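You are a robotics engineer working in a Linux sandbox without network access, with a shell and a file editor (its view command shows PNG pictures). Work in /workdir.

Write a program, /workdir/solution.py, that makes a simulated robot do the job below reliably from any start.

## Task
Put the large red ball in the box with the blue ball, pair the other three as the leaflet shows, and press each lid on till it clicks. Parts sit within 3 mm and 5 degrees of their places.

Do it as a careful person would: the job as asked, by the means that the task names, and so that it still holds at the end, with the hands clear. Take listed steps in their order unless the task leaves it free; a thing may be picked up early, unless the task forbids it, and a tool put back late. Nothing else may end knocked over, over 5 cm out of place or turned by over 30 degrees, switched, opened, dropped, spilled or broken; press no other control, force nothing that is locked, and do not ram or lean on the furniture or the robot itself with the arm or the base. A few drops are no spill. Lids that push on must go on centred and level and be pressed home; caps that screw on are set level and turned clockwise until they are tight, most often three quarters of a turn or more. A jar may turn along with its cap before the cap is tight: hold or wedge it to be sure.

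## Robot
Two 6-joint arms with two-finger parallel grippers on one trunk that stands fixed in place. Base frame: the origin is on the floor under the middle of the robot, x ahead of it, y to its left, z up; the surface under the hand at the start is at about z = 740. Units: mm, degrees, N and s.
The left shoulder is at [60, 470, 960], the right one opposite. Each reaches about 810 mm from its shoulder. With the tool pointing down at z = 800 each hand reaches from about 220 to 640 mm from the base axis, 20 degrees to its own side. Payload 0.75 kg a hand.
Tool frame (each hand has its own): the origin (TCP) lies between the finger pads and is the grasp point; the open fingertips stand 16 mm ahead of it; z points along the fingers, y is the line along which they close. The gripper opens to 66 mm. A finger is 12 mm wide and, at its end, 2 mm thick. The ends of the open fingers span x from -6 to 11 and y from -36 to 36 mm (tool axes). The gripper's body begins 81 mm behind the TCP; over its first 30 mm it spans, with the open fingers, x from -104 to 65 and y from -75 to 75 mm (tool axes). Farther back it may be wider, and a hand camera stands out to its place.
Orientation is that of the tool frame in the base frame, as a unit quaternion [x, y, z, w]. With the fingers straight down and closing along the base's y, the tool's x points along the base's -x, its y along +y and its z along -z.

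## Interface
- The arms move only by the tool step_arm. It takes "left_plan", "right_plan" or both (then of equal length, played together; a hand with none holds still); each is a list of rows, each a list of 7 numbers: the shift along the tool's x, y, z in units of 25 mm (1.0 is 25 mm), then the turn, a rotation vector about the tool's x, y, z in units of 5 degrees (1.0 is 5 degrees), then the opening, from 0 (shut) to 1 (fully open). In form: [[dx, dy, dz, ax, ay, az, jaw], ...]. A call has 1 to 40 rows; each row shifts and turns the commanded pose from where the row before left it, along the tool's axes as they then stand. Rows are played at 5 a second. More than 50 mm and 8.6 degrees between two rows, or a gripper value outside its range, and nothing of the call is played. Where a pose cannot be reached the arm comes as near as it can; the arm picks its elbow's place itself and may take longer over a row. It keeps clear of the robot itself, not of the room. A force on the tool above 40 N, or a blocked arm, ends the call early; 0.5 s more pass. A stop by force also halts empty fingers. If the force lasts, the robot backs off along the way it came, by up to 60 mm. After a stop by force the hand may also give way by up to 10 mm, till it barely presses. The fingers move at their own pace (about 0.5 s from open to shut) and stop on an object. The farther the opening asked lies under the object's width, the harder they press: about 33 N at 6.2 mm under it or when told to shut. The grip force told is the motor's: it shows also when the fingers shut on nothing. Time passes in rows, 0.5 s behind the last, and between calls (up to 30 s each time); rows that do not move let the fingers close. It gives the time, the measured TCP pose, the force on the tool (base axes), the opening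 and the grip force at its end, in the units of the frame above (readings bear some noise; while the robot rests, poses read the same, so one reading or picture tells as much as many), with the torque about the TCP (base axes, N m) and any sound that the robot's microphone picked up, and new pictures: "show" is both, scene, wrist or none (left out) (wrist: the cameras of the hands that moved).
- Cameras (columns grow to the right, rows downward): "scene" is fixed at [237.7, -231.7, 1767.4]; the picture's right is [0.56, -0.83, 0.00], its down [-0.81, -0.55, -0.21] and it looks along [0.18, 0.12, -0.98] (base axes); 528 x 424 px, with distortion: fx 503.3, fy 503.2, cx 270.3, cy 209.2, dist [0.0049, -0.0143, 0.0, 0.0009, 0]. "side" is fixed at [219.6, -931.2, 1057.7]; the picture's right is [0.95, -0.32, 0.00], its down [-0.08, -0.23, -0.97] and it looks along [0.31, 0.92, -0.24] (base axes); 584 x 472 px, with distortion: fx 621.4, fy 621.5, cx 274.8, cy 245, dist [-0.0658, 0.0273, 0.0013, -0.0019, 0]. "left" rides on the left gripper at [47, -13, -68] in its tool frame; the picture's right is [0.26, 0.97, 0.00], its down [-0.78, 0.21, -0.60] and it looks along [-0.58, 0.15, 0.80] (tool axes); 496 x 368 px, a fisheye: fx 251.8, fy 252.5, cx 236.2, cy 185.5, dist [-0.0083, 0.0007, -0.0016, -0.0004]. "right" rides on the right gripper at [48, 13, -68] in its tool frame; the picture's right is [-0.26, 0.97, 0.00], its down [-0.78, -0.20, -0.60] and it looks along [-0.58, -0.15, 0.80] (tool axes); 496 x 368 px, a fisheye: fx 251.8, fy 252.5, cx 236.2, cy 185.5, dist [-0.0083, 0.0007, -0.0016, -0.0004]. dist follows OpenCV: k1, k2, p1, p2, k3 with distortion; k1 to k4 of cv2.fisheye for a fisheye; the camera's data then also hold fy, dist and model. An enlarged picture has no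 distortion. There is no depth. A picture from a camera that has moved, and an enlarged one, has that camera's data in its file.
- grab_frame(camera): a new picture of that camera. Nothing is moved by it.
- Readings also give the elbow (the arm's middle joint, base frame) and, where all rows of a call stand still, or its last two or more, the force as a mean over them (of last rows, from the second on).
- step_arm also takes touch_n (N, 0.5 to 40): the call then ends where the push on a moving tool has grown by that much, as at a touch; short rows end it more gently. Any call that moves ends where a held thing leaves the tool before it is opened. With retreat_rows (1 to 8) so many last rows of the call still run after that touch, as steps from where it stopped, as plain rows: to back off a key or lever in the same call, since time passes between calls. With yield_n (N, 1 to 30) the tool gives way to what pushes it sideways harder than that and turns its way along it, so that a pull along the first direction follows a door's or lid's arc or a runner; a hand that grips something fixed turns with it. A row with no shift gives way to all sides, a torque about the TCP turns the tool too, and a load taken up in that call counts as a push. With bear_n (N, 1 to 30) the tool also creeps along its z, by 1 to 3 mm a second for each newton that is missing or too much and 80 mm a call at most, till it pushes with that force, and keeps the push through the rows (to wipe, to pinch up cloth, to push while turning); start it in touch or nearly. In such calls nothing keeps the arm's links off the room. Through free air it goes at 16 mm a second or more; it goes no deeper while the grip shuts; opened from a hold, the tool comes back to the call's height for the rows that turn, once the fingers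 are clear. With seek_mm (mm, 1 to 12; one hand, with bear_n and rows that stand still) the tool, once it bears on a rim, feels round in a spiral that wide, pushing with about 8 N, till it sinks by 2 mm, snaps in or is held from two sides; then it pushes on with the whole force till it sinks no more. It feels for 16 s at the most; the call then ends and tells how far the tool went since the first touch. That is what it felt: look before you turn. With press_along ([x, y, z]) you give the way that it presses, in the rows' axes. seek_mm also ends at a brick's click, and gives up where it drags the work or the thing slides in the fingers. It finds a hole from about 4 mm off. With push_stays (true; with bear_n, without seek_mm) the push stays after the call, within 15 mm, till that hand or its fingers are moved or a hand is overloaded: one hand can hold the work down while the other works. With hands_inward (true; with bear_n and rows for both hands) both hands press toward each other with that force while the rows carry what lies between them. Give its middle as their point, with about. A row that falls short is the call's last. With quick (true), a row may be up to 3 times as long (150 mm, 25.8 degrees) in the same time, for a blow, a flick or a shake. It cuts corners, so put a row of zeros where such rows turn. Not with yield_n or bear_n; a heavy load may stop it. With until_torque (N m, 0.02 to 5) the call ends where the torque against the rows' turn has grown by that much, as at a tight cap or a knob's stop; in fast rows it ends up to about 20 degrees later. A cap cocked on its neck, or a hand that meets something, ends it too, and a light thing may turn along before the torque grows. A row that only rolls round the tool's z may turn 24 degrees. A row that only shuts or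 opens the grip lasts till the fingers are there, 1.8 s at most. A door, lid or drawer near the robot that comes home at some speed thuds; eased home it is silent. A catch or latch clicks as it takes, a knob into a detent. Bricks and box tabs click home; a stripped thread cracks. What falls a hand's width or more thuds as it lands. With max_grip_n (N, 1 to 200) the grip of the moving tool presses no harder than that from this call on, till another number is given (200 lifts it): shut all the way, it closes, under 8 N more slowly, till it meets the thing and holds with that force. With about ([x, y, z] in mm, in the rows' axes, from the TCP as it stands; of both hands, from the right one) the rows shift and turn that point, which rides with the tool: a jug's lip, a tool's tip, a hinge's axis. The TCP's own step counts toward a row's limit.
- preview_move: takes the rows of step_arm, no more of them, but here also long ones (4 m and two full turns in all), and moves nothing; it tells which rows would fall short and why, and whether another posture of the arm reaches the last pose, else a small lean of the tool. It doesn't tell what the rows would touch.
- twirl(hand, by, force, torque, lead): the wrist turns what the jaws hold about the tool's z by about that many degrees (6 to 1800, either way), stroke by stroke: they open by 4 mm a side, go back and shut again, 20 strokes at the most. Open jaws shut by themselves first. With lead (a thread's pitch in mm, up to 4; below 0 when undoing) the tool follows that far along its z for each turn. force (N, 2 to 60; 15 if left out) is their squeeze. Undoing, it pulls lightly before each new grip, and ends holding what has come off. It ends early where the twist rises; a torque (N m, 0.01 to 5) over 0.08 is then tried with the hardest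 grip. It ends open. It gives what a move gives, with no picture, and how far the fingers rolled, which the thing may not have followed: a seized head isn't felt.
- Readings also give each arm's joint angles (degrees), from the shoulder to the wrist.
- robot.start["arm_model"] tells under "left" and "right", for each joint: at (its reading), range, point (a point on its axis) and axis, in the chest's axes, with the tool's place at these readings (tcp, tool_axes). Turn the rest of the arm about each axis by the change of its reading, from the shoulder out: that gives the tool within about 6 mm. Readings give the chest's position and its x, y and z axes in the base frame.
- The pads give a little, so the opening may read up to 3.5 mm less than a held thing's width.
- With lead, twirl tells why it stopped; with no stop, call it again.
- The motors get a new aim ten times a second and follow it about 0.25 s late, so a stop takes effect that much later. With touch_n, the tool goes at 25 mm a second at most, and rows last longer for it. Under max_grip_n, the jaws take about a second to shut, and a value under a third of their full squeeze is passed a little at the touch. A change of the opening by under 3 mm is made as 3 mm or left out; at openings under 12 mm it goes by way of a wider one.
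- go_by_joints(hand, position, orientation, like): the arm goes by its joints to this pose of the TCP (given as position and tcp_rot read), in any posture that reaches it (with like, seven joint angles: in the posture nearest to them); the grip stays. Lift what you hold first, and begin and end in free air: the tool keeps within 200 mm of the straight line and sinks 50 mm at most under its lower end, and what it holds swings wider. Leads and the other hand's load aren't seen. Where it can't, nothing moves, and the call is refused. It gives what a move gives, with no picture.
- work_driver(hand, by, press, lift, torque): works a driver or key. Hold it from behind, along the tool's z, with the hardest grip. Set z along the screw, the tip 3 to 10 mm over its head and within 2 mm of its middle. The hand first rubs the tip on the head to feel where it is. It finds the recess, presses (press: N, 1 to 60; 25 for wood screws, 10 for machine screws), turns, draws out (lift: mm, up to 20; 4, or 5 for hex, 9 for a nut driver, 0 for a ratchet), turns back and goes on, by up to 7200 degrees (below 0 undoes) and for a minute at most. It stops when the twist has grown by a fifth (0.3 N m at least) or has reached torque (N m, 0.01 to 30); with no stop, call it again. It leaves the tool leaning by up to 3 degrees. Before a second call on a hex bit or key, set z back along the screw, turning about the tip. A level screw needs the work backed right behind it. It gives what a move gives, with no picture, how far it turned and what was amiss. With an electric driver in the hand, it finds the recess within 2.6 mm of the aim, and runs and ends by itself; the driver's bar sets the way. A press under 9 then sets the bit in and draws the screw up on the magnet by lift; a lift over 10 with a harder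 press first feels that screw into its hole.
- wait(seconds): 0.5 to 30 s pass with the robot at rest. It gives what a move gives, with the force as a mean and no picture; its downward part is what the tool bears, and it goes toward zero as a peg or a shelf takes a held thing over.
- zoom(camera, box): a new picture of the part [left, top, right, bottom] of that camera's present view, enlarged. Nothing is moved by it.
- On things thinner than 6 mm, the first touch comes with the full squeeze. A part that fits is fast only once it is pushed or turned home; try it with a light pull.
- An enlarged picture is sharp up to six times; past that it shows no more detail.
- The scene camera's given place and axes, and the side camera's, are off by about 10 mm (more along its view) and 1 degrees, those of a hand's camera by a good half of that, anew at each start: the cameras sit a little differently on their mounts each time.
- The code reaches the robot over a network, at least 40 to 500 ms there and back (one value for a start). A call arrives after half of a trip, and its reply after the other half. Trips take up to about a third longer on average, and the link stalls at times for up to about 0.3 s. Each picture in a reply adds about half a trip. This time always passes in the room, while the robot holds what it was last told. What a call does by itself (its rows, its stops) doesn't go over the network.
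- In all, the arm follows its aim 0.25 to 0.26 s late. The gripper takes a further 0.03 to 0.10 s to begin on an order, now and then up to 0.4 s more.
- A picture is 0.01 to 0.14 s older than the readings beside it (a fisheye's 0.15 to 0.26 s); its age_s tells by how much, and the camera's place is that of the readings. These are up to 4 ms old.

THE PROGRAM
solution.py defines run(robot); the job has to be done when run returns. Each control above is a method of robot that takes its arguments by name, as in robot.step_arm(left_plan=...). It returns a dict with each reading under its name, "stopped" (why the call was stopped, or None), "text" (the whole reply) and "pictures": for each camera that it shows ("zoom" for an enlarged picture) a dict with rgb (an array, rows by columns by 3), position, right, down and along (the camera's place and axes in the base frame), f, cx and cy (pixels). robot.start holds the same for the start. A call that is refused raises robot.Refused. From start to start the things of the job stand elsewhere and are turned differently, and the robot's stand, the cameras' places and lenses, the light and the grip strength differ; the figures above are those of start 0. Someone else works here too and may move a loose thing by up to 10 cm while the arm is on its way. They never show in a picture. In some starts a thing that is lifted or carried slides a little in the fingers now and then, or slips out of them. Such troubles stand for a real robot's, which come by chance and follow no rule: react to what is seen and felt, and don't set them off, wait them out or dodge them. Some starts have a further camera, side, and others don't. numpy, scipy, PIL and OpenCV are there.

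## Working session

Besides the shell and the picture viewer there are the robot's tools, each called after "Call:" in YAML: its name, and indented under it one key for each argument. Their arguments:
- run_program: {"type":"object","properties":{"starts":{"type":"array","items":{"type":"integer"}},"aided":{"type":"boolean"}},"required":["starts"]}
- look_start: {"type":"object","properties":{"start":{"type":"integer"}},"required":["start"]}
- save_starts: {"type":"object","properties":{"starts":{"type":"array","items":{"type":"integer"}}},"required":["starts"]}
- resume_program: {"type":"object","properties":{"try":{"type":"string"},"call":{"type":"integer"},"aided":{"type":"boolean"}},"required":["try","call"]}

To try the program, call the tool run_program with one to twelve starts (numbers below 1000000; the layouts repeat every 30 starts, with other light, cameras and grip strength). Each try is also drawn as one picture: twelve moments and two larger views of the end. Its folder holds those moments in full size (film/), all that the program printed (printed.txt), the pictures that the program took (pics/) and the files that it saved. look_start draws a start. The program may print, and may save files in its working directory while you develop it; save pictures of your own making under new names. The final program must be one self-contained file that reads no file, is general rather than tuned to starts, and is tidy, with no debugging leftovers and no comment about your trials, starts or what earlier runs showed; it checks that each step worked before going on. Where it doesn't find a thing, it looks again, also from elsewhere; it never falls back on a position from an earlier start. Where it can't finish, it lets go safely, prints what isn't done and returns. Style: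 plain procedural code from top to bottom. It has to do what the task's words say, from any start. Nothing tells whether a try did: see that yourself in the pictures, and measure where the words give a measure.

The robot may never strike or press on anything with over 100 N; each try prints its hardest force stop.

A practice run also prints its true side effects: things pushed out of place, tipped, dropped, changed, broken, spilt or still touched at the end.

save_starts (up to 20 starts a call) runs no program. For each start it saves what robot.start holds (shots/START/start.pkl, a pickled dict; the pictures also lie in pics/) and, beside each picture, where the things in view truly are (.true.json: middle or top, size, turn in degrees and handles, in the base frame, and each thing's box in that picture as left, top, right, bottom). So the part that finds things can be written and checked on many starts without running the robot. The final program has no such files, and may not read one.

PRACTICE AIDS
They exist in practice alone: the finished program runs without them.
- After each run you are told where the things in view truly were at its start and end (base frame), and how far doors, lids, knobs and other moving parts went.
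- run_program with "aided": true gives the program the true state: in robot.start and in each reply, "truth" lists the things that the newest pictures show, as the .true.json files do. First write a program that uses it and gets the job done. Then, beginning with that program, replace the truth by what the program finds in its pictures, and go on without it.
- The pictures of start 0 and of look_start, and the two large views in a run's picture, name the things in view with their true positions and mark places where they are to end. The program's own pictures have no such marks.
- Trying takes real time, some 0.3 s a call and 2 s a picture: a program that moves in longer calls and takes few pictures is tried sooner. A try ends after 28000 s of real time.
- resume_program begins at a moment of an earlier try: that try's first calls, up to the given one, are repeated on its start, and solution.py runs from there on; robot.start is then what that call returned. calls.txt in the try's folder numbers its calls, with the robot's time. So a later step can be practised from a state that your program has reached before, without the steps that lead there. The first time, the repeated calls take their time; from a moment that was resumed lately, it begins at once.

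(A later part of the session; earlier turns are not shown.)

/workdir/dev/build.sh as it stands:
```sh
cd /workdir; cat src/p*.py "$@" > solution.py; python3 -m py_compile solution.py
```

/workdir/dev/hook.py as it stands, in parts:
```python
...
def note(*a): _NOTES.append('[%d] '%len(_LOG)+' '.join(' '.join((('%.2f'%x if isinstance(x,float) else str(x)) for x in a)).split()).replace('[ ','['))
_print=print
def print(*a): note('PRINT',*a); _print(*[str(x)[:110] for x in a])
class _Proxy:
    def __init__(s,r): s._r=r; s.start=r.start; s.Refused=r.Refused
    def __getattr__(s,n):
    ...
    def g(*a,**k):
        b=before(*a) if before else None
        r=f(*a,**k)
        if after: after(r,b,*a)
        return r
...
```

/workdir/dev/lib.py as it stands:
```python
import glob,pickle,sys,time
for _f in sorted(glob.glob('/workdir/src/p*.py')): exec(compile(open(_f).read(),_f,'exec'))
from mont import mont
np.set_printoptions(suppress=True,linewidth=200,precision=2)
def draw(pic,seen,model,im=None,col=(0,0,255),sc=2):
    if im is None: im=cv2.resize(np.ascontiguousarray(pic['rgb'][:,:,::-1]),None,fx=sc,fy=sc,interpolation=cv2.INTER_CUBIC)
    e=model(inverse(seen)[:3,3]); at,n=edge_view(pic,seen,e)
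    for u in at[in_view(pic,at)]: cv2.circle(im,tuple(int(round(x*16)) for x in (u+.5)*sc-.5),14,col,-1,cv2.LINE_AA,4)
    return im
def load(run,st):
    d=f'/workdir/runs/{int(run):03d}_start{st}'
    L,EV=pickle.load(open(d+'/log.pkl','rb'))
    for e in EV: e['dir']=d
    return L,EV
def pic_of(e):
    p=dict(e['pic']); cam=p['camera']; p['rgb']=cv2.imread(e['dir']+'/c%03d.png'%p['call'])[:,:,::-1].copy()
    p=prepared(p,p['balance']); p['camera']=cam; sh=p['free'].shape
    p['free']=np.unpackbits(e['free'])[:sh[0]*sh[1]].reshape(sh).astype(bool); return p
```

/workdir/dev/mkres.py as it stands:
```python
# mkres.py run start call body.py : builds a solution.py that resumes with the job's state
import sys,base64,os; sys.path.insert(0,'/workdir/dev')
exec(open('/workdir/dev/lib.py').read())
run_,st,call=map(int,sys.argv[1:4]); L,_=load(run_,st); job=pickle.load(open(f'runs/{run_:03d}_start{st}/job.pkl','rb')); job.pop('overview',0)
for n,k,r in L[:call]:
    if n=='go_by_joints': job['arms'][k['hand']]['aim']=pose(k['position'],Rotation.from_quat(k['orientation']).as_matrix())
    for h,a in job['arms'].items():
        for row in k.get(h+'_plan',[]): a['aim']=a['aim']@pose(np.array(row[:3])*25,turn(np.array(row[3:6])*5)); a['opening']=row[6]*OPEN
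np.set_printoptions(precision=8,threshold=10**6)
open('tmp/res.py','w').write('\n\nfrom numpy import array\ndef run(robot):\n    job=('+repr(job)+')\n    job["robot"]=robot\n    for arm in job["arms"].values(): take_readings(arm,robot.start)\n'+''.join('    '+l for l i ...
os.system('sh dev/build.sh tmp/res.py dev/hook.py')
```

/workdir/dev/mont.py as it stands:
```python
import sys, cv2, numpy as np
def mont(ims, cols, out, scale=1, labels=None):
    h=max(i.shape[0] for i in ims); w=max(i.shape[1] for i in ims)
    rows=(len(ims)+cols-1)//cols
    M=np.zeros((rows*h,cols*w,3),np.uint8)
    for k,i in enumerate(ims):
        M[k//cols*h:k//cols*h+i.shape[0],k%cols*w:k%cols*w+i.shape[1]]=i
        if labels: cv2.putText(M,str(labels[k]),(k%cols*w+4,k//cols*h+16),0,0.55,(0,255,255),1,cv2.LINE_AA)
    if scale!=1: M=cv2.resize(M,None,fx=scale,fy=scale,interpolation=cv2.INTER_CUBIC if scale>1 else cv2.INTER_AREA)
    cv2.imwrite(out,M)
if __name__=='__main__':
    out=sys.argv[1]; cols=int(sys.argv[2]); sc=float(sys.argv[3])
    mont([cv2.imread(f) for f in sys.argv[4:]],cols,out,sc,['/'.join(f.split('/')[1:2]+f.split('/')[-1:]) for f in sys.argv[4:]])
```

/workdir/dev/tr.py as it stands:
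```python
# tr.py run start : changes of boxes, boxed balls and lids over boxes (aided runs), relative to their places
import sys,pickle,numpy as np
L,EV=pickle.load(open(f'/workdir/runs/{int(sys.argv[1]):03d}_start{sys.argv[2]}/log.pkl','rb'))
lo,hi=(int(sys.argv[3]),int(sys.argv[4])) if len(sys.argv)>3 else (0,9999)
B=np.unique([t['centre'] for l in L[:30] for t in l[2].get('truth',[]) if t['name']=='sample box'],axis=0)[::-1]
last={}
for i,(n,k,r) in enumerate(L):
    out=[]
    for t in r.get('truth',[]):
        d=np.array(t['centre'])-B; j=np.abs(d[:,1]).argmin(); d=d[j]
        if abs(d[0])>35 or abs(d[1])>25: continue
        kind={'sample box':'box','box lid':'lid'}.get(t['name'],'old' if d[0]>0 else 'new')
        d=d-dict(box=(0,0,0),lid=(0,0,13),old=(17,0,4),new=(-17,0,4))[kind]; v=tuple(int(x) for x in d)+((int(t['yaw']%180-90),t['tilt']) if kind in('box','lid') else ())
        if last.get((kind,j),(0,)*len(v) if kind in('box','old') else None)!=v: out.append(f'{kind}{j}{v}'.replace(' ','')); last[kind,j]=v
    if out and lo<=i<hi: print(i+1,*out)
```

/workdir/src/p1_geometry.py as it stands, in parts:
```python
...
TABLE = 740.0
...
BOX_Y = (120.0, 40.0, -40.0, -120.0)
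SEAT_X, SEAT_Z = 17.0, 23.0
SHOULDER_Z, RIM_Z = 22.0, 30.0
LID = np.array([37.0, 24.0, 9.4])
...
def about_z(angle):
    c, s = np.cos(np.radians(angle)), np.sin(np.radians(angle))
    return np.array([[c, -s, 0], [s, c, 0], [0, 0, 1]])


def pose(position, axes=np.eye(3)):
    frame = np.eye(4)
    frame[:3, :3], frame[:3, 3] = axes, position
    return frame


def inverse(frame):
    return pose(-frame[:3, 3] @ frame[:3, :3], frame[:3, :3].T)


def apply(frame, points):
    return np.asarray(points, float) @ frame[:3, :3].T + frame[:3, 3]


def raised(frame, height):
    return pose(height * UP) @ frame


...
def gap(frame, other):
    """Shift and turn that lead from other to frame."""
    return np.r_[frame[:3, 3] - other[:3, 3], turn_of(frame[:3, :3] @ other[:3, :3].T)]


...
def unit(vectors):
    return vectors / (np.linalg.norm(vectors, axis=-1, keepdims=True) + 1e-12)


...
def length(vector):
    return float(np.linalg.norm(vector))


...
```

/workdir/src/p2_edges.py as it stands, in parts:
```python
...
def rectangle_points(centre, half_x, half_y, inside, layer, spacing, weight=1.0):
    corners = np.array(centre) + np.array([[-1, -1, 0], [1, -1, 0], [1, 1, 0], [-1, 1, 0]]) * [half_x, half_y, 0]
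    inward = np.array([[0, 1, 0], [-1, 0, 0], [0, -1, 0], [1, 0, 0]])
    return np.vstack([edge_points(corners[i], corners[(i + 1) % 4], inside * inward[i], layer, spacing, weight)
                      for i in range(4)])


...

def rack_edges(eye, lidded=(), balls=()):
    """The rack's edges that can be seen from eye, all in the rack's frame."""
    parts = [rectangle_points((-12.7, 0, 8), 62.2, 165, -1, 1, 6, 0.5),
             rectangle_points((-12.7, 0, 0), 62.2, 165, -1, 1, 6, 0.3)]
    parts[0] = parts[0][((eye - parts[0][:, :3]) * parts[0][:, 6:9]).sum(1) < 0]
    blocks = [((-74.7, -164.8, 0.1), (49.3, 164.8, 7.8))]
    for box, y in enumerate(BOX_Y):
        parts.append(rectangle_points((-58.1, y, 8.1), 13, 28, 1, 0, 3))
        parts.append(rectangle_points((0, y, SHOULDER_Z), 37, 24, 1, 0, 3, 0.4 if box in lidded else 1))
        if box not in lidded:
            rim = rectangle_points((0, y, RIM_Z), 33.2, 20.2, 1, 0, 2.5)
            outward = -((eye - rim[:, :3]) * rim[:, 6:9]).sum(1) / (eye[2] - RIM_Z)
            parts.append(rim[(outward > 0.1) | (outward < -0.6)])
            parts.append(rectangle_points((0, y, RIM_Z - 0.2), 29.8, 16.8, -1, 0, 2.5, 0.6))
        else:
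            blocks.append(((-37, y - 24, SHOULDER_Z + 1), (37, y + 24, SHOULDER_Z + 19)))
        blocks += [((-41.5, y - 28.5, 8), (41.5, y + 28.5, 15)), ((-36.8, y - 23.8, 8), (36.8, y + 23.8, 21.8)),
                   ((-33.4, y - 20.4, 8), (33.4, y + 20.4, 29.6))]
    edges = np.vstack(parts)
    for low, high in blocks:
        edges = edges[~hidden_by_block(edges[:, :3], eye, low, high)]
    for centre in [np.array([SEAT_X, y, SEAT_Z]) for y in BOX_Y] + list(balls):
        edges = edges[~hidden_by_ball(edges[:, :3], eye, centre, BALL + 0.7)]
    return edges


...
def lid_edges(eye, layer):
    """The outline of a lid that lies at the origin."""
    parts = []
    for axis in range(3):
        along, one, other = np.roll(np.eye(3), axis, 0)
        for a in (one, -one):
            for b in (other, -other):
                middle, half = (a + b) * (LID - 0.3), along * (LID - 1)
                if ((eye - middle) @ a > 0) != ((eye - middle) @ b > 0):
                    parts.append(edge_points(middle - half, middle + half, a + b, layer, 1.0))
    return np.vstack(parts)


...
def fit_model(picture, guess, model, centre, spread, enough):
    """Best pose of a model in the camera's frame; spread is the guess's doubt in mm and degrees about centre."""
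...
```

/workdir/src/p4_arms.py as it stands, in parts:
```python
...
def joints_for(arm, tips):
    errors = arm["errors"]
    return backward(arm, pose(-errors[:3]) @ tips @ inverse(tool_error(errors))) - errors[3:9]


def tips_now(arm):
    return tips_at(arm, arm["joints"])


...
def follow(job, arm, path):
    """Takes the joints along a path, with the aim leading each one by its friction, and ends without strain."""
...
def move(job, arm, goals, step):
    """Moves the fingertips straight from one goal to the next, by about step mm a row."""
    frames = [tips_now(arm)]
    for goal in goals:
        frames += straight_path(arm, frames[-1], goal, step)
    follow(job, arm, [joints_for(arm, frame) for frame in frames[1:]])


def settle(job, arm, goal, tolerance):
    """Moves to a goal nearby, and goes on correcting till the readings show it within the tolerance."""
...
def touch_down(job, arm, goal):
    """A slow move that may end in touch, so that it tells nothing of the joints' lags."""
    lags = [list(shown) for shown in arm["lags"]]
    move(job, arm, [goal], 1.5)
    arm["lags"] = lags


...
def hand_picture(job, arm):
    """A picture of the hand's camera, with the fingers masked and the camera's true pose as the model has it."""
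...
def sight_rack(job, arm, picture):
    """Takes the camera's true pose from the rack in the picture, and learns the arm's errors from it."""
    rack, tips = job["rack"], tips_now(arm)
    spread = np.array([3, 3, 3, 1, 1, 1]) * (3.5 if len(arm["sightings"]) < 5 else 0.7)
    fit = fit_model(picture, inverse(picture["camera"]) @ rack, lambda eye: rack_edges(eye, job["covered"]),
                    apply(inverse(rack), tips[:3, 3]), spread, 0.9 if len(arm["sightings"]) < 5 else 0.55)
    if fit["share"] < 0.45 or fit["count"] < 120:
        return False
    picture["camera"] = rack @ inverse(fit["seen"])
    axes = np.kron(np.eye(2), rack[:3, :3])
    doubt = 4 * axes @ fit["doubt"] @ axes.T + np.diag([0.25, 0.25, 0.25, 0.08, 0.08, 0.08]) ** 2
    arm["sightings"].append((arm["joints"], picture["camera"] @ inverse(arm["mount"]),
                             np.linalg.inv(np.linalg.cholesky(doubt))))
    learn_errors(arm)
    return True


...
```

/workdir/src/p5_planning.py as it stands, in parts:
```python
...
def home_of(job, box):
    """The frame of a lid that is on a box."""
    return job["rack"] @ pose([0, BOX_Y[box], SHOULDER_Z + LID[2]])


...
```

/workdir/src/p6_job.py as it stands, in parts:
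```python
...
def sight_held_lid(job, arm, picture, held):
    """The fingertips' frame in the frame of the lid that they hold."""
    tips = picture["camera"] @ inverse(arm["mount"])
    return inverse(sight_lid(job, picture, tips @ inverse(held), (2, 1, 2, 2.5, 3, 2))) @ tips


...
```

View /workdir/tmp/m.png

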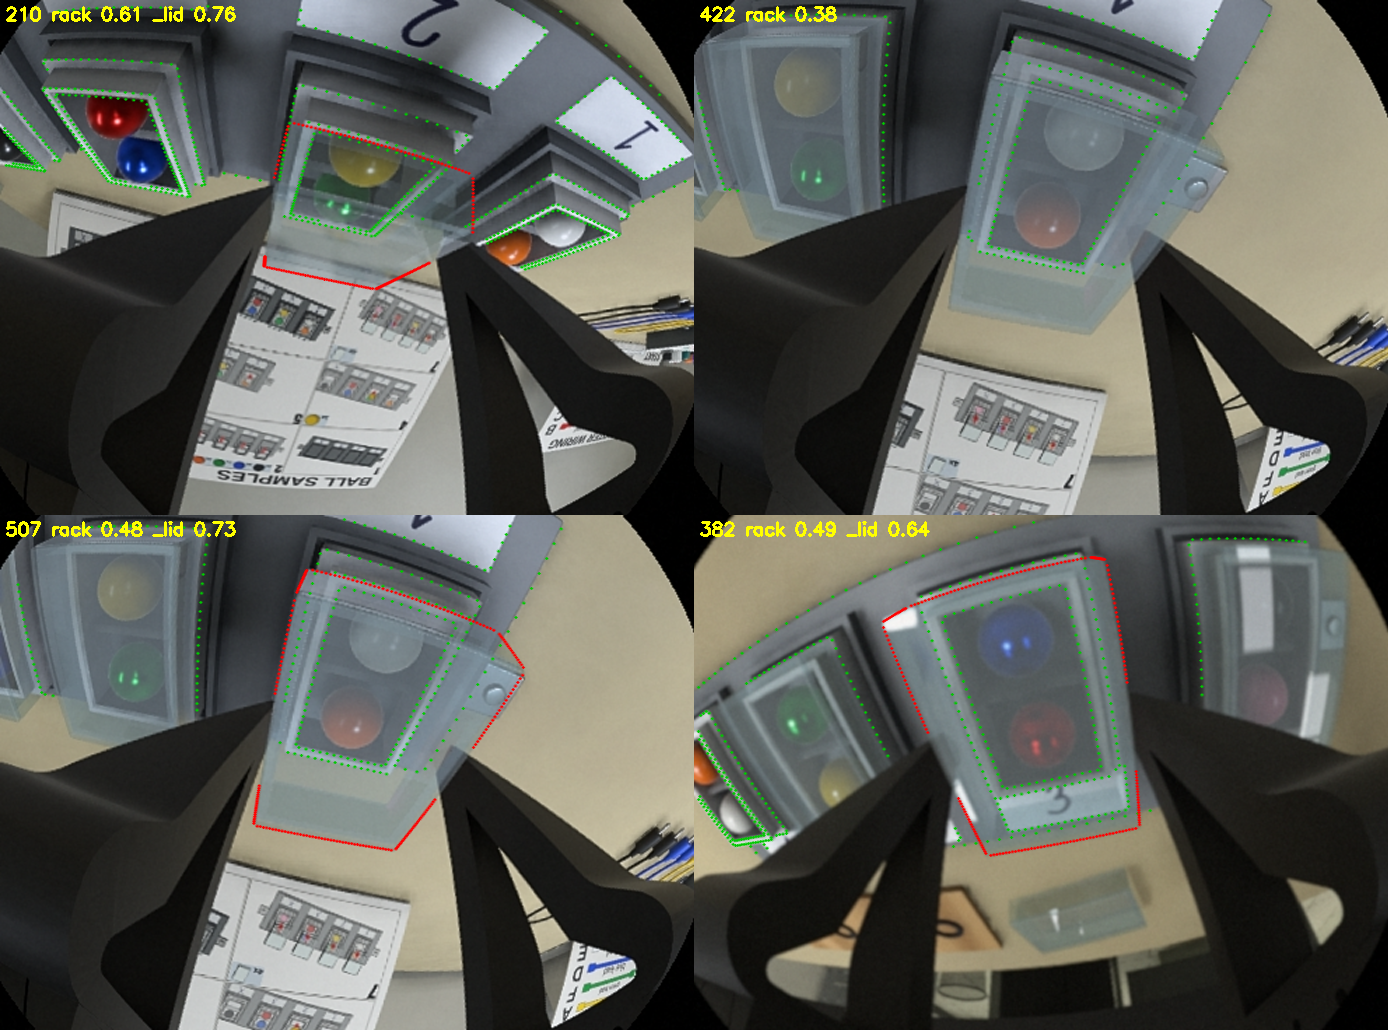

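```bash
cd /workdir && python3 - <<'E'
import sys; sys.path.insert(0,'dev'); from sub import *
sub(2,'''        parts.append(rectangle_points((0, y, SHOULDER_Z), 37, 24, 1, 0, 3, 0.4 if box in lidded else 1))
        if box not in lidded:
            rim = rectangle_points((0, y, RIM_Z), 33.2, 20.2, 1, 0, 2.5)
            outward = -((eye - rim[:, :3]) * rim[:, 6:9]).sum(1) / (eye[2] - RIM_Z)
            parts.append(rim[(outward > 0.1) | (outward < -0.6)])
            parts.append(rectangle_points((0, y, RIM_Z - 0.2), 29.8, 16.8, -1, 0, 2.5, 0.6))
        else:
            blocks.append(((-37, y - 24, SHOULDER_Z + 1), (37, y + 24, SHOULDER_Z + 19)))
''','''        rim = rectangle_points((0, y, RIM_Z), 33.2, 20.2, 1, 0, 2.5)
        outward = -((eye - rim[:, :3]) * rim[:, 6:9]).sum(1) / (eye[2] - RIM_Z)
        parts.append(rim[(outward > 0.1) | (outward < -0.6)])
        parts.append(rectangle_points((0, y, RIM_Z - 0.2), 29.8, 16.8, -1, 0, 2.5, 0.6))
        if box not in lidded:
            parts.append(rectangle_points((0, y, SHOULDER_Z), 37, 24, 1, 0, 3))
''')
sub(2,'def rack_edges(eye, lidded=(), balls=()):','def rack_edges(eye, lidded=()):')
sub(2,'''    for centre in [np.array([SEAT_X, y, SEAT_Z]) for y in BOX_Y] + list(balls):''','''    for centre in [np.array([x, y, SEAT_Z]) for x in (-SEAT_X, SEAT_X) for y in BOX_Y]:''')
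E
cat > tmp/b2.py <<'E'
import sys; sys.path.insert(0,'/workdir/dev')
exec(open('/workdir/dev/lib.py').read())
C=[]
for st in (0,17,24,3):
    L,EV=load(23,st); job=pickle.load(open(EV[0]['dir']+'/job.pkl','rb')); rack=job['rack']
    bx=[t['centre'] for l in L[:30] for t in l[2].get('truth',[]) if t['name']=='sample box']; c=np.unique(bx,axis=0).mean(0); M=rack@pose([-c[0],-c[1],-TABLE]); cov=set()
    for r,e in zip(EV,EV[1:]):
        if e['kind']=='lids': cov=e['covered']
        if e['kind']!='fit' or e['by']!='fit_lid' or r.get('by')!='sight_rack' or r['n']!=e['n']: continue
        if st==17 and 236<e['n']<300 or st==24 and 300<e['n']<340: continue
        p=pic_of(e); g=p['camera']@e['fit']['seen']
        t=min([t for t in L[e['pic']['call']-1][2]['truth'] if t['name']=='box lid'],key=lambda t:length(apply(M,t['centre'])-g[:3,3]))
        f=fit_model(p,r['guess'],lambda eye:rack_edges(eye,cov),r['centre'],r['spread'],.3); p['camera']=rack@inverse(f['seen'])
        C.append((p,e,apply(M,t['centre']),f['share']))
print(len(C),np.percentile([c[3] for c in C],[0,10,50]))
le=lid_edges
for sh in ((.3,.3,.3,0),(0,0,0,0),(.15,.15,.15,0),(0,0,.3,0),(.3,0,0,0),(0,.3,0,0),(.15,.15,.6,.3),(.15,.15,.6,-.3)):
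    s=(LID-sh[:3])/(LID-.3)
    def model(eye):
        e=le(eye,2); e[:,:3]=e[:,:3]*s+[0,0,sh[3]]; return e
    R=[]
    for p,e,T,_ in C:
        f=fit_model(p,e['guess'],model,(0,0,0),e['spread'],.4); d=(p['camera']@f['seen'])[:3,3]-T; si=unit(T-p['camera'][:3,3])
        R.append(np.r_[d,d@si,f['share'],length(si[:2])])
    R=np.array(R); o=R[:,5]>.6
    print(sh,'rms',np.sqrt((R[:,:3]**2).mean(0)),'oblique',R[o,:5].mean(0),'steep',R[~o,:5].mean(0))
E
python3 tmp/b2.py
```

```text
55 [0.43 0.47 0.59]
(0.3, 0.3, 0.3, 0) rms [0.84 0.4  0.49] oblique [-1.02 -0.09  0.4  -1.09  0.73] steep [-0.07  0.11  0.14 -0.08  0.69]
(0, 0, 0, 0) rms [0.57 0.4  0.87] oblique [-0.02  0.07 -0.27  0.17  0.71] steep [-0.    0.06 -0.92  1.02  0.68]
(0.15, 0.15, 0.15, 0) rms [0.63 0.39 0.52] oblique [-0.54 -0.01  0.1  -0.5   0.72] steep [-0.03  0.1  -0.42  0.5   0.69]
(0, 0, 0.3, 0) rms [0.6  0.4  0.62] oblique [-0.24  0.08 -0.05 -0.16  0.7 ] steep [-0.01  0.06 -0.59  0.71  0.68]
(0.3, 0, 0, 0) rms [0.52 0.39 0.65] oblique [-0.32  0.06 -0.16 -0.16  0.69] steep [-0.05  0.06 -0.61  0.63  0.65]
(0, 0.3, 0, 0) rms [0.7  0.41 0.52] oblique [-0.53 -0.06  0.1  -0.5   0.74] steep [-0.01  0.12 -0.42  0.54  0.66]
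(0.15, 0.15, 0.6, 0.3) rms [0.77 0.4  0.43] oblique [-0.84  0.    0.12 -0.8   0.68] steep [-0.03  0.1  -0.24  0.33  0.69]
(0.15, 0.15, 0.6, -0.3) rms [0.74 0.38 0.65] oblique [-0.8  -0.03  0.68 -1.04  0.68] steep [-0.04  0.1   0.33 -0.19  0.69]
```

```bash
cd /workdir && python3 - <<'E'
import sys; sys.path.insert(0,'dev'); from sub import *
sub(2,"(a + b) * (LID - 0.3)","(a + b) * LID")
sub(4,'''    spread = np.array([3, 3, 3, 1, 1, 1]) * (3.5 if len(arm["sightings"]) < 5 else 0.7)
''','''    known = len(arm["sightings"]) >= 5
    spread = np.array([3, 3, 3, 1, 1, 1]) * (0.7 if known else 3.5)
''')
sub(4,'''spread, 0.9 if len(arm["sightings"]) < 5 else 0.55)
    if fit["share"] < 0.45 or''','''spread, 0.5 if known else 0.9)
    if fit["share"] < (0.28 if known else 0.45) or''')
E
cat > tmp/body.py <<'E'
arm=min(job['arms'].values(),key=lambda a:a['tcp'][2,3]); job['covered']=set(); job['lids']=[]
tips=tips_now(arm); box=int(np.argmin([abs(home_of(job,b)[1,3]-tips[1,3]) for b in range(4)])); home=home_of(job,box)
held=inverse(raised(home,12))@tips; rng=np.random.default_rng(0)
def wind(goal,R,z0,z1,turns,n=28):
    s=np.linspace(0,1,n); r=R*np.clip(np.minimum(2*s+.2,6*(1-s)),0,1); a=2*np.pi*turns*s
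    P=np.vstack([[0,0,10.3],np.c_[r*np.cos(a),r*np.sin(a),z0+(z1-z0)*s],[0,0,3.2],[0,0,2.5]])
    lags=[list(x) for x in arm['lags']]; follow(job,arm,[joints_for(arm,pose(p)@goal) for p in P]); arm['lags']=lags
for i in range(8):
    off=about_z(i*135)@[1.3,0,0]
    picture=hand_picture(job,arm); sight_rack(job,arm,picture); held=sight_held_lid(job,arm,picture,held); out=[]
    for kind in range(3):
        goal=pose(off)@home@held; settle(job,arm,raised(goal,12),.9)
        if kind==0: touch_down(job,arm,raised(goal,2.5))
        elif kind==1: wind(goal,1.8,8.5,4,3)
        else: wind(goal,2.6,8,4,3)
        out.append(gap(tips_now(arm),home@held)[:3]); move(job,arm,[raised(home@held,13)],2)
        if job['clicks']: note('latched'); return
    note('TRY',off[:2],*out)
E
python3 dev/mkres.py 23 17 210 tmp/body.py
```

```text
(no output)
```

Call:
resume_program:
  try: "023_start17"
  call: 210
  aided: true

```text
start 17: the program ran to its end; ended at 882 s after 101 calls; force stops 0; side effects: pair lid1 is still touched; picture: runs/025_start17/film.png
truly, at the start (base frame, mm): sample box middle [485.0, 80.0, 759.0], turned -90.0 degrees; large ball middle [502.0, 80.0, 763.0], turned -90.0 degrees; sample box middle [485.0, 0.0, 759.0], turned -90.0 degrees; large ball middle [502.0, 0.0, 763.0], turned -90.0 degrees; sample box middle [485.0, -80.0, 759.0], turned -90.0 degrees; large ball middle [502.0, -80.0, 763.0], turned -90.0 degrees; sample box middle [485.0, -160.0, 759.0], turned -90.0 degrees; large ball middle [502.0, -160.0, 763.0], turned -90.0 degrees; large ball middle [591.0, -185.0, 751.0], turned -156.0 degrees; large ball middle [373.0, 221.0, 751.0], turned 133.0 degrees; large ball middle [302.0, 260.0, 751.0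], turned 177.0 degrees; large ball middle [565.0, 75.0, 751.0], turned -48.0 degrees; box lid middle [578.0, -30.0, 749.0], turned -159.0 degrees; box lid middle [332.0, -74.0, 749.0], turned 12.0 degrees; box lid middle [379.0, -252.0, 749.0], turned 3.0 degrees; box lid middle [610.0, -321.0, 749.0], turned -110.0 degrees
truly, at the end (base frame, mm): sample box middle [485.0, 80.0, 759.0], turned -90.0 degrees; large ball middle [502.0, 80.0, 763.0], turned -90.0 degrees; sample box middle [485.0, 0.0, 759.0], turned -90.0 degrees; large ball middle [498.0, -6.0, 763.0], turned -113.0 degrees; sample box middle [485.0, -80.0, 759.0], turned -90.0 degrees; large ball middle [502.0, -80.0, 763.0], turned -90.0 degrees; sample box middle [485.0, -160.0, 759.0], turned -90.0 degrees; large ball middle [501.0, -160.0, 763.0], turned -90.0 degrees; large ball middle [469.0, 81.0, 763.0], turned 65.0 degrees; large ball middle [467.0, -6.0, 763.0], turned -86.0 degrees; large ball middle [469.0, -80.0, 763.0], turned -34.0 degrees; large ball middle [468.0, -159.0, 763.0], turned 168.0 degrees; box lid middle [484.0, 1.0, 785.0], turned -89.0 degrees; box lid middle [332.0, -74.0, 749.0], turned 12.0 degrees; box lid middle [379.0, -252.0, 749.0], turned 3.0 degrees; box lid middle [610.0, -321.0, 749.0], turned -110.0 degrees
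```

```bash
cd /workdir && grep -E "TRY|latched|TEXT" runs/025_start17/notes.txt; python3 dev/mkres.py 23 0 162 tmp/body.py
```

```text
[11] TRY [1.3 0. ] [3. -1.9 8.4] [0.5 -0.5 2. ] [0.5 -1. 3. ]
[24] TRY [-0.9 0.9] [-0.3 -0.2 3.6] [-1.3 -0.3 3.8] [-1.2 0.7 1.5]
[36] TRY [-0. -1.3] [1.3 -3. 7.9] [0.6 -0.6 4.7] [-0.4 -1.1 3.6]
[47] TRY [0.9 0.9] [1. 0.4 3.1] [0.2 -0.5 2.4] [-0.6 -0.1 3.4]
[58] TRY [-1.3 0. ] [-1.4 0.5 3.2] [-0.6 -1.3 4.6] [-1.2 -0.7 2.1]
[75] TRY [0.9 -0.9] [2.5 -3.2 8.2] [0.6 -0.9 1.3] [-0.4 -0.2 2.6]
[88] TRY [0. 1.3] [0.6 0.3 7. ] [-1. 0.7 1.2] [-1.2 -0.5 3.3]
[101] TRY [-0.9 -0.9] [-0.6 -3.5 7.7] [-0.8 0.1 2.7] [-0.2 -1. 4.6]
```

Call:
resume_program:
  try: "023_start0"
  call: 162
  aided: true

```text
start 0: the program ran to its end; ended at 703 s after 106 calls; force stops 0; side effects: pair lid3 is still touched; picture: runs/026_start0/film.png
truly, at the start (base frame, mm): sample box middle [485.0, 30.0, 759.0], turned -90.0 degrees; large ball middle [502.0, 30.0, 763.0], turned -90.0 degrees; sample box middle [485.0, -50.0, 759.0], turned -90.0 degrees; large ball middle [502.0, -50.0, 763.0], turned -90.0 degrees; sample box middle [485.0, -130.0, 759.0], turned -90.0 degrees; large ball middle [502.0, -130.0, 763.0], turned -90.0 degrees; sample box middle [485.0, -210.0, 759.0], turned -90.0 degrees; large ball middle [502.0, -210.0, 763.0], turned -90.0 degrees; large ball middle [326.0, -252.0, 751.0], turned 107.0 degrees; large ball middle [266.0, -34.0, 751.0], turned -162.0 degrees; large ball middle [393.0, -124.0, 751.0], turned -92.0 degrees; large ball middle [416.0, 63.0, 759.0], turned 115.0 degrees; box lid middle [492.0, 176.0, 749.0], turned -94.0 degrees; box lid middle [320.0, -156.0, 749.0], turned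 -69.0 degrees; box lid middle [413.0, -344.0, 749.0], turned 77.0 degrees; box lid middle [529.0, -318.0, 749.0], turned 5.0 degrees
truly, at the end (base frame, mm): sample box middle [485.0, 30.0, 759.0], turned -90.0 degrees; large ball middle [501.0, 30.0, 763.0], turned -90.0 degrees; sample box middle [485.0, -50.0, 759.0], turned -90.0 degrees; large ball middle [501.0, -50.0, 763.0], turned -90.0 degrees; sample box middle [485.0, -130.0, 759.0], turned -90.0 degrees; large ball middle [497.0, -135.0, 763.0], turned -90.0 degrees; sample box middle [485.0, -210.0, 759.0], turned -90.0 degrees; large ball middle [501.0, -210.0, 763.0], turned -90.0 degrees; large ball middle [469.0, 30.0, 763.0], turned -46.0 degrees; large ball middle [468.0, -50.0, 763.0], turned -9.0 degrees; large ball middle [466.0, -135.0, 763.0], turned 77.0 degrees; large ball middle [469.0, -211.0, 763.0], turned -134.0 degrees; box lid middle [492.0, 176.0, 749.0], turned -94.0 degrees; box lid middle [320.0, -156.0, 749.0], turned -69.0 degrees; box lid middle [485.0, -130.0, 787.0], turned 90.0 degrees; box lid middle [529.0, -318.0, 749.0], turned 5.0 degrees
```

```bash
cd /workdir && grep -E "TRY|latched|TEXT" runs/026_start0/notes.txt
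```

```text
[10] TRY [1.3 0. ] [1.2 0.6 2.7] [1.1 0.5 5. ] [0.3 -0.6 3.1]
[32] TRY [-0.9 0.9] [-0.3 1.3 5.3] [-0.1 0.6 5.7] [0.1 0.7 4.9]
[45] TRY [-0. -1.3] [0.3 -0.9 5.3] [0.3 -0.7 3.2] [-0. -0.7 3.6]
[55] TRY [0.9 0.9] [2.3 2.3 7.1] [-0.5 0.6 3.2] [1.2 0.6 1.1]
[66] TRY [-1.3 0. ] [-0.7 -0.4 3.8] [-0.9 -0.4 3.7] [-0.5 0.1 3.4]
[83] TRY [0.9 -0.9] [0.5 -0.7 2.2] [-0.1 -0.4 1.4] [-0. -0.5 3.1]
[96] TRY [0. 1.3] [1.5 2.3 7.4] [-0.3 0.2 3.4] [-0.5 0.9 2. ]
[106] TRY [-0.9 -0.9] [-0.3 -0.5 4.7] [-0.8 -0.7 4. ] [-0.4 -0.6 5.7]
```

```bash
cd /workdir && cat > tmp/w.py <<'E'
import sys,pickle,numpy as np
for d,c in zip(sys.argv[1::2],sys.argv[2::2]):
    L,_=pickle.load(open(f'runs/{d}/log.pkl','rb')); c=np.array([485,int(c)]); last=None; out=[]
    for i,(n,k,r) in enumerate(L):
        if n!='step_arm': continue
        rows=np.array([v for a,v in k.items() if a.endswith('_plan')][0]); h=[a for a in k if a.endswith('_plan')][0][:-5]
        B=sorted([tuple(np.array(t['centre'][:2])-c) for t in r['truth'] if t['name']=='large ball' and abs(t['centre'][1]-c[1])<15 and abs(t['centre'][0]-485)<30])
        dz=r[h+'_position'][2]-L[i-1][2][h+'_position'][2] if i and h+'_position' in L[i-1][2] else 0
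        kind='W' if len(rows)>22 else 'U' if dz>4 else 'D' if dz<-3.5 else 's'
        if len(B)==2:
            v=tuple(int(x) for x in np.sum(B,0))
            if kind!='s' or v!=last: out.append(kind+(str(v).replace(' ','') if v!=last else ''))
            last=v
        elif kind!='s': out.append(kind+'?')
    print(*out)
E
python3 tmp/w.py 025_start17 0 026_start0 -130
```

```text
s(1,-1) U W(1,-2) U W(4,-2) U D U W(1,10) U(1,12) D W(-1,10) U(0,12) D U D W(0,10) U W U D U(-1,11) W(0,10) U(-2,10) W(-2,-4) U(-6,-5) D U(-7,-11) W(-5,-12) U(-5,-7) W(-6,9) U(-6,-10) D(-5,-11) U(-5,-10) W(-5,-12) U(-3,-12) D W U D(-2,-7) U(-2,-6) W(-3,11) U(-3,10) W(-3,11) U(-4,11) D U D W(-4,12) U(-6,-10) W(-4,-12) U(-5,-12)
s(-1,0) D(1,0) U(-1,0) W(1,1) U(-3,0) W(-1,-7) U D(-1,-5) U D D U W U W(-2,-5) U D(-1,-7) U W(-2,-7) U(-3,-7) W U(-5,-5) D(-3,-4) U(-3,-3) W(-5,-3) U(-1,-4) W(1,-4) U(0,-5) s(-1,-5) U(-1,2) W(-2,2) U(-3,2) W U(6,-2) D U(5,-4) W(5,-5) U(-3,-10) W(-3,-12) U(-3,-11) D U W(-3,-6) U(-4,-8) W(-4,-5) U(-4,-6) D(-4,-7) U W(-6,-6) U(-6,-7) W(-7,-10) U
```

```bash
cd /workdir && python3 dev/tr.py 23 0 262 298; grep -E "^\[27[0-4]\]" runs/023_start0/notes.txt; echo; python3 dev/tr.py 23 24 254 290;  grep -E "^\[(2[678].|3[0-3].)\]" runs/023_start24/notes.txt | cut -c1-110;  python3 dev/show.py 23 24 3 1 262 318 333
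```

```text
263 lid0(0,0,18,0,0)
264 lid0(0,1,10,0,1)
265 lid0(0,0,11,0,1)
267 box0(0,-1,0,0,0) old0(0,-1,0) lid0(0,-1,1,0,0)
268 box0(0,0,0,0,0)
283 box0(1,0,0,0,0) lid0(1,-1,1,0,0)
284 box0(0,0,0,0,0) old0(0,0,0) lid0(0,0,23,0,1)
286 lid0(0,-1,39,0,0)
287 lid0(2,-1,18,0,0)
289 lid0(1,-1,11,0,0)
291 lid0(0,1,37,0,1)
292 lid0(2,-1,12,0,0)
293 old0(0,-1,0) lid0(1,-1,6,0,0)
294 box0(1,-1,0,0,0)
295 box0(0,0,0,0,0) old0(0,0,0) lid0(0,0,1,-1,0)
[274] lid 0.51 [501. 23. 775.] [0.5 -1.8 2.7 -5. -1.6 -0.4]
[274] PRINT Trying again: a lid does not sit on its box

255 lid3(0,0,10,0,1)
257 box3(1,0,0,0,0) old3(0,1,0) new3(1,1,0) lid3(1,1,1,0,0)
258 box3(0,0,0,0,0) lid3(0,0,1,0,0)
276 lid3(1,-1,39,0,0) lid3(0,0,1,0,0)
277 box3(1,1,0,0,0) lid3(2,0,20,0,0) lid3(1,1,1,0,0)
278 lid3(2,0,20,0,0) lid3(1,1,1,0,0)
279 lid3(3,1,20,0,0) lid3(1,1,1,0,0)
280 box3(0,0,0,0,0) lid3(3,2,20,0,0) lid3(0,1,1,0,0)
281 lid3(3,2,39,0,0) lid3(0,0,1,0,0)
[262] lid 0.57 [541. -61. 777.] [2.5 0.3 4.3 0. -2.2 0.1]
[262] PRINT Trying again: a lid does not sit on its box
[264] lid 0.50 [427. -107. 749.] [-1. -0.7 -0.2 -0. -0. 2.5]
[264] lid 0.46 [455. 510. 749.] [6.4 5. -0. -0. -0. 13.2]
[264] lid 0.76 [539. -62. 774.] [-1.1 -1.6 -0.1 0.1 0.4 -0.9]
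[264] LIDS [427. -107. 749. 86.] [539. -62. 774. -1.]
[264] PICK_LID right [427. -107. 749.] [0. 4.] q [40. 50. 84. 28. 30. -69.]
[268] lid 0.76 [424. -105. 750.] [2.1 2.7 0.5 -0. 0.3 -1.6]
[271] lid 0.72 [424. -105. 750.] [0.2 -0.1 0.8 0.1 -0.2 -0.3]
[271] settle 0 [-0. -0.3 0.2 -0.3 -0.2 0.1]
[273] grip 47.20 32.90
[274] lid 0.82 [425. -105. 775.] [0.3 0.2 0. 0.7 -0.4 0.1]
[274] PUT_LID right 3 [538. -61. 771.] [4. -0.] q [47. 68. 42. -20. 53. 55.]
[278] sight True 0.50 441 [-0.4 -0.5 0.4 -0.1 -0.1 -0.3]
[278] lid 0.59 [539. -61. 792.] [0. -0.2 -0.2 0.1 -0.2 0.2]
[280] PRINT Trying again: right hand: it does not get to its place
[280] SET_DOWN right [424. -105. 751.] [0. 4.] q [41. 49. 85. 27. 29. -66.]
[284] settle 1 [1.2 0.4 0.7 0.1 -0.2 -0.2]
[285] moved touch_down 751.00 [-1. 0.5 0.2 0.2 0.2 0.2] F [1. 0.5 -0.7]
[289] lid 0.48 [425. -106. 749.] [-0.2 0.6 -0.2 -0. -0. 2.3]
[289] lid 0.72 [538. -62. 774.] [-1.7 -1.2 -0.4 -0.2 -0. 0.1]
[289] lid 0.47 [455. 510. 749.] [6.6 5.3 -0. -0. -0. 14.2]
[289] LIDS [425. -106. 749. 86.] [538. -62. 774. 0.]
[289] PRESS 3
[302] lid 0.48 [426. -105. 749.] [0.7 0.6 -0.3 -0. -0. 2.4]
[302] lid 0.45 [456. 509. 749.] [5.5 4.2 -0. -0. 0. 11.8]
[302] LIDS [426. -105. 749. 86.]
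[302] PICK_LID left [426. -105. 749.] [-0. -7.] q [-47. 76. 39. -51. 44. 74.]
[306] lid 0.81 [424. -103. 751.] [2.4 1.7 1.4 0.2 0.2 -1.6]
[309] lid 0.73 [424. -102. 751.] [0.8 0.1 0.3 -0.2 -0.2 0.2]
[311] settle 2 [1.8 0.6 1. 0. -0.3 -0.2]
[313] grip 47.20 33.40
[314] lid 0.73 [427. -102. 776.] [-1.4 -0.2 -0.5 -0.1 0.6 0.4]
[314] PUT_LID left 2 [536. 19. 772.] [7. -0.] q [-52. 70. 45. 47. 49. -85.]
[318] sight True 0.59 308 [-0.2 -0.3 -0.5 0. -0.6 0.3]
[318] lid 0.50 [537. 19. 789.] [0.4 0.3 -0.5 0.4 -0.5 -0.6]
[324] settle 6 [-0.3 -0. 0. -0.2 0.1 0.1]
[325] sight True 0.56 341 [-0.1 -0.3 -0.4 0. -0.5 0.2]
[325] lid 0.37 [537. 20. 782.] [0.2 -1.4 -1.3 -1.7 -2.6 2.8]
[327] settle 2 [-0. 0.3 -0.3 0.2 0.1 -0.1]
[328] sight True 0.56 285 [-0. -0.1 0. -0. -0.5 0.1]
[328] lid 0.40 [538. 19. 783.] [-0.6 0. 0. 0.4 0.5 -0.3]
[329] moved touch_down 773.00 [2.6 -1.4 9.5 -0.3 -0.8 -0. ] F [-0.8 1.2 3.7]
[330] moved put_lid 787.00 [-0.5 0.1 -1.1 -0.1 0.2 0.1] F [-0.3 0.1 -1. ]
[331] sight True 0.56 295 [-0. 0.1 -0.3 -0. -0.5 0.1]
[331] lid 0.38 [537. 20. 782.] [0.5 -1.1 -1. -1.4 -3.1 2.6]
[332] settle 1 [0.2 -0.1 0.4 -0.2 -0. 0.1]
[333] sight True 0.54 258 [0.2 0. -0.1 0. -0.4 0.2]
[333] lid 0.26 [538. 19. 783.] [0.1 -0.2 -0.8 -0.5 -1.1 0. ]
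[333] PRINT Trying again: a lid is not where it was
[333] SET_DOWN left [426. -101. 752.] [-1. -7.] q [-47. 75. 39. -50. 46. 75.]
[337] settle 1 [-0. 0. -0.1 0.1 -0. 0.1]
[338] moved touch_down 752.00 [-0.2 -0.6 1.3 -0. 0.1 0.2] F [-1.5 1.2 0.7]
```

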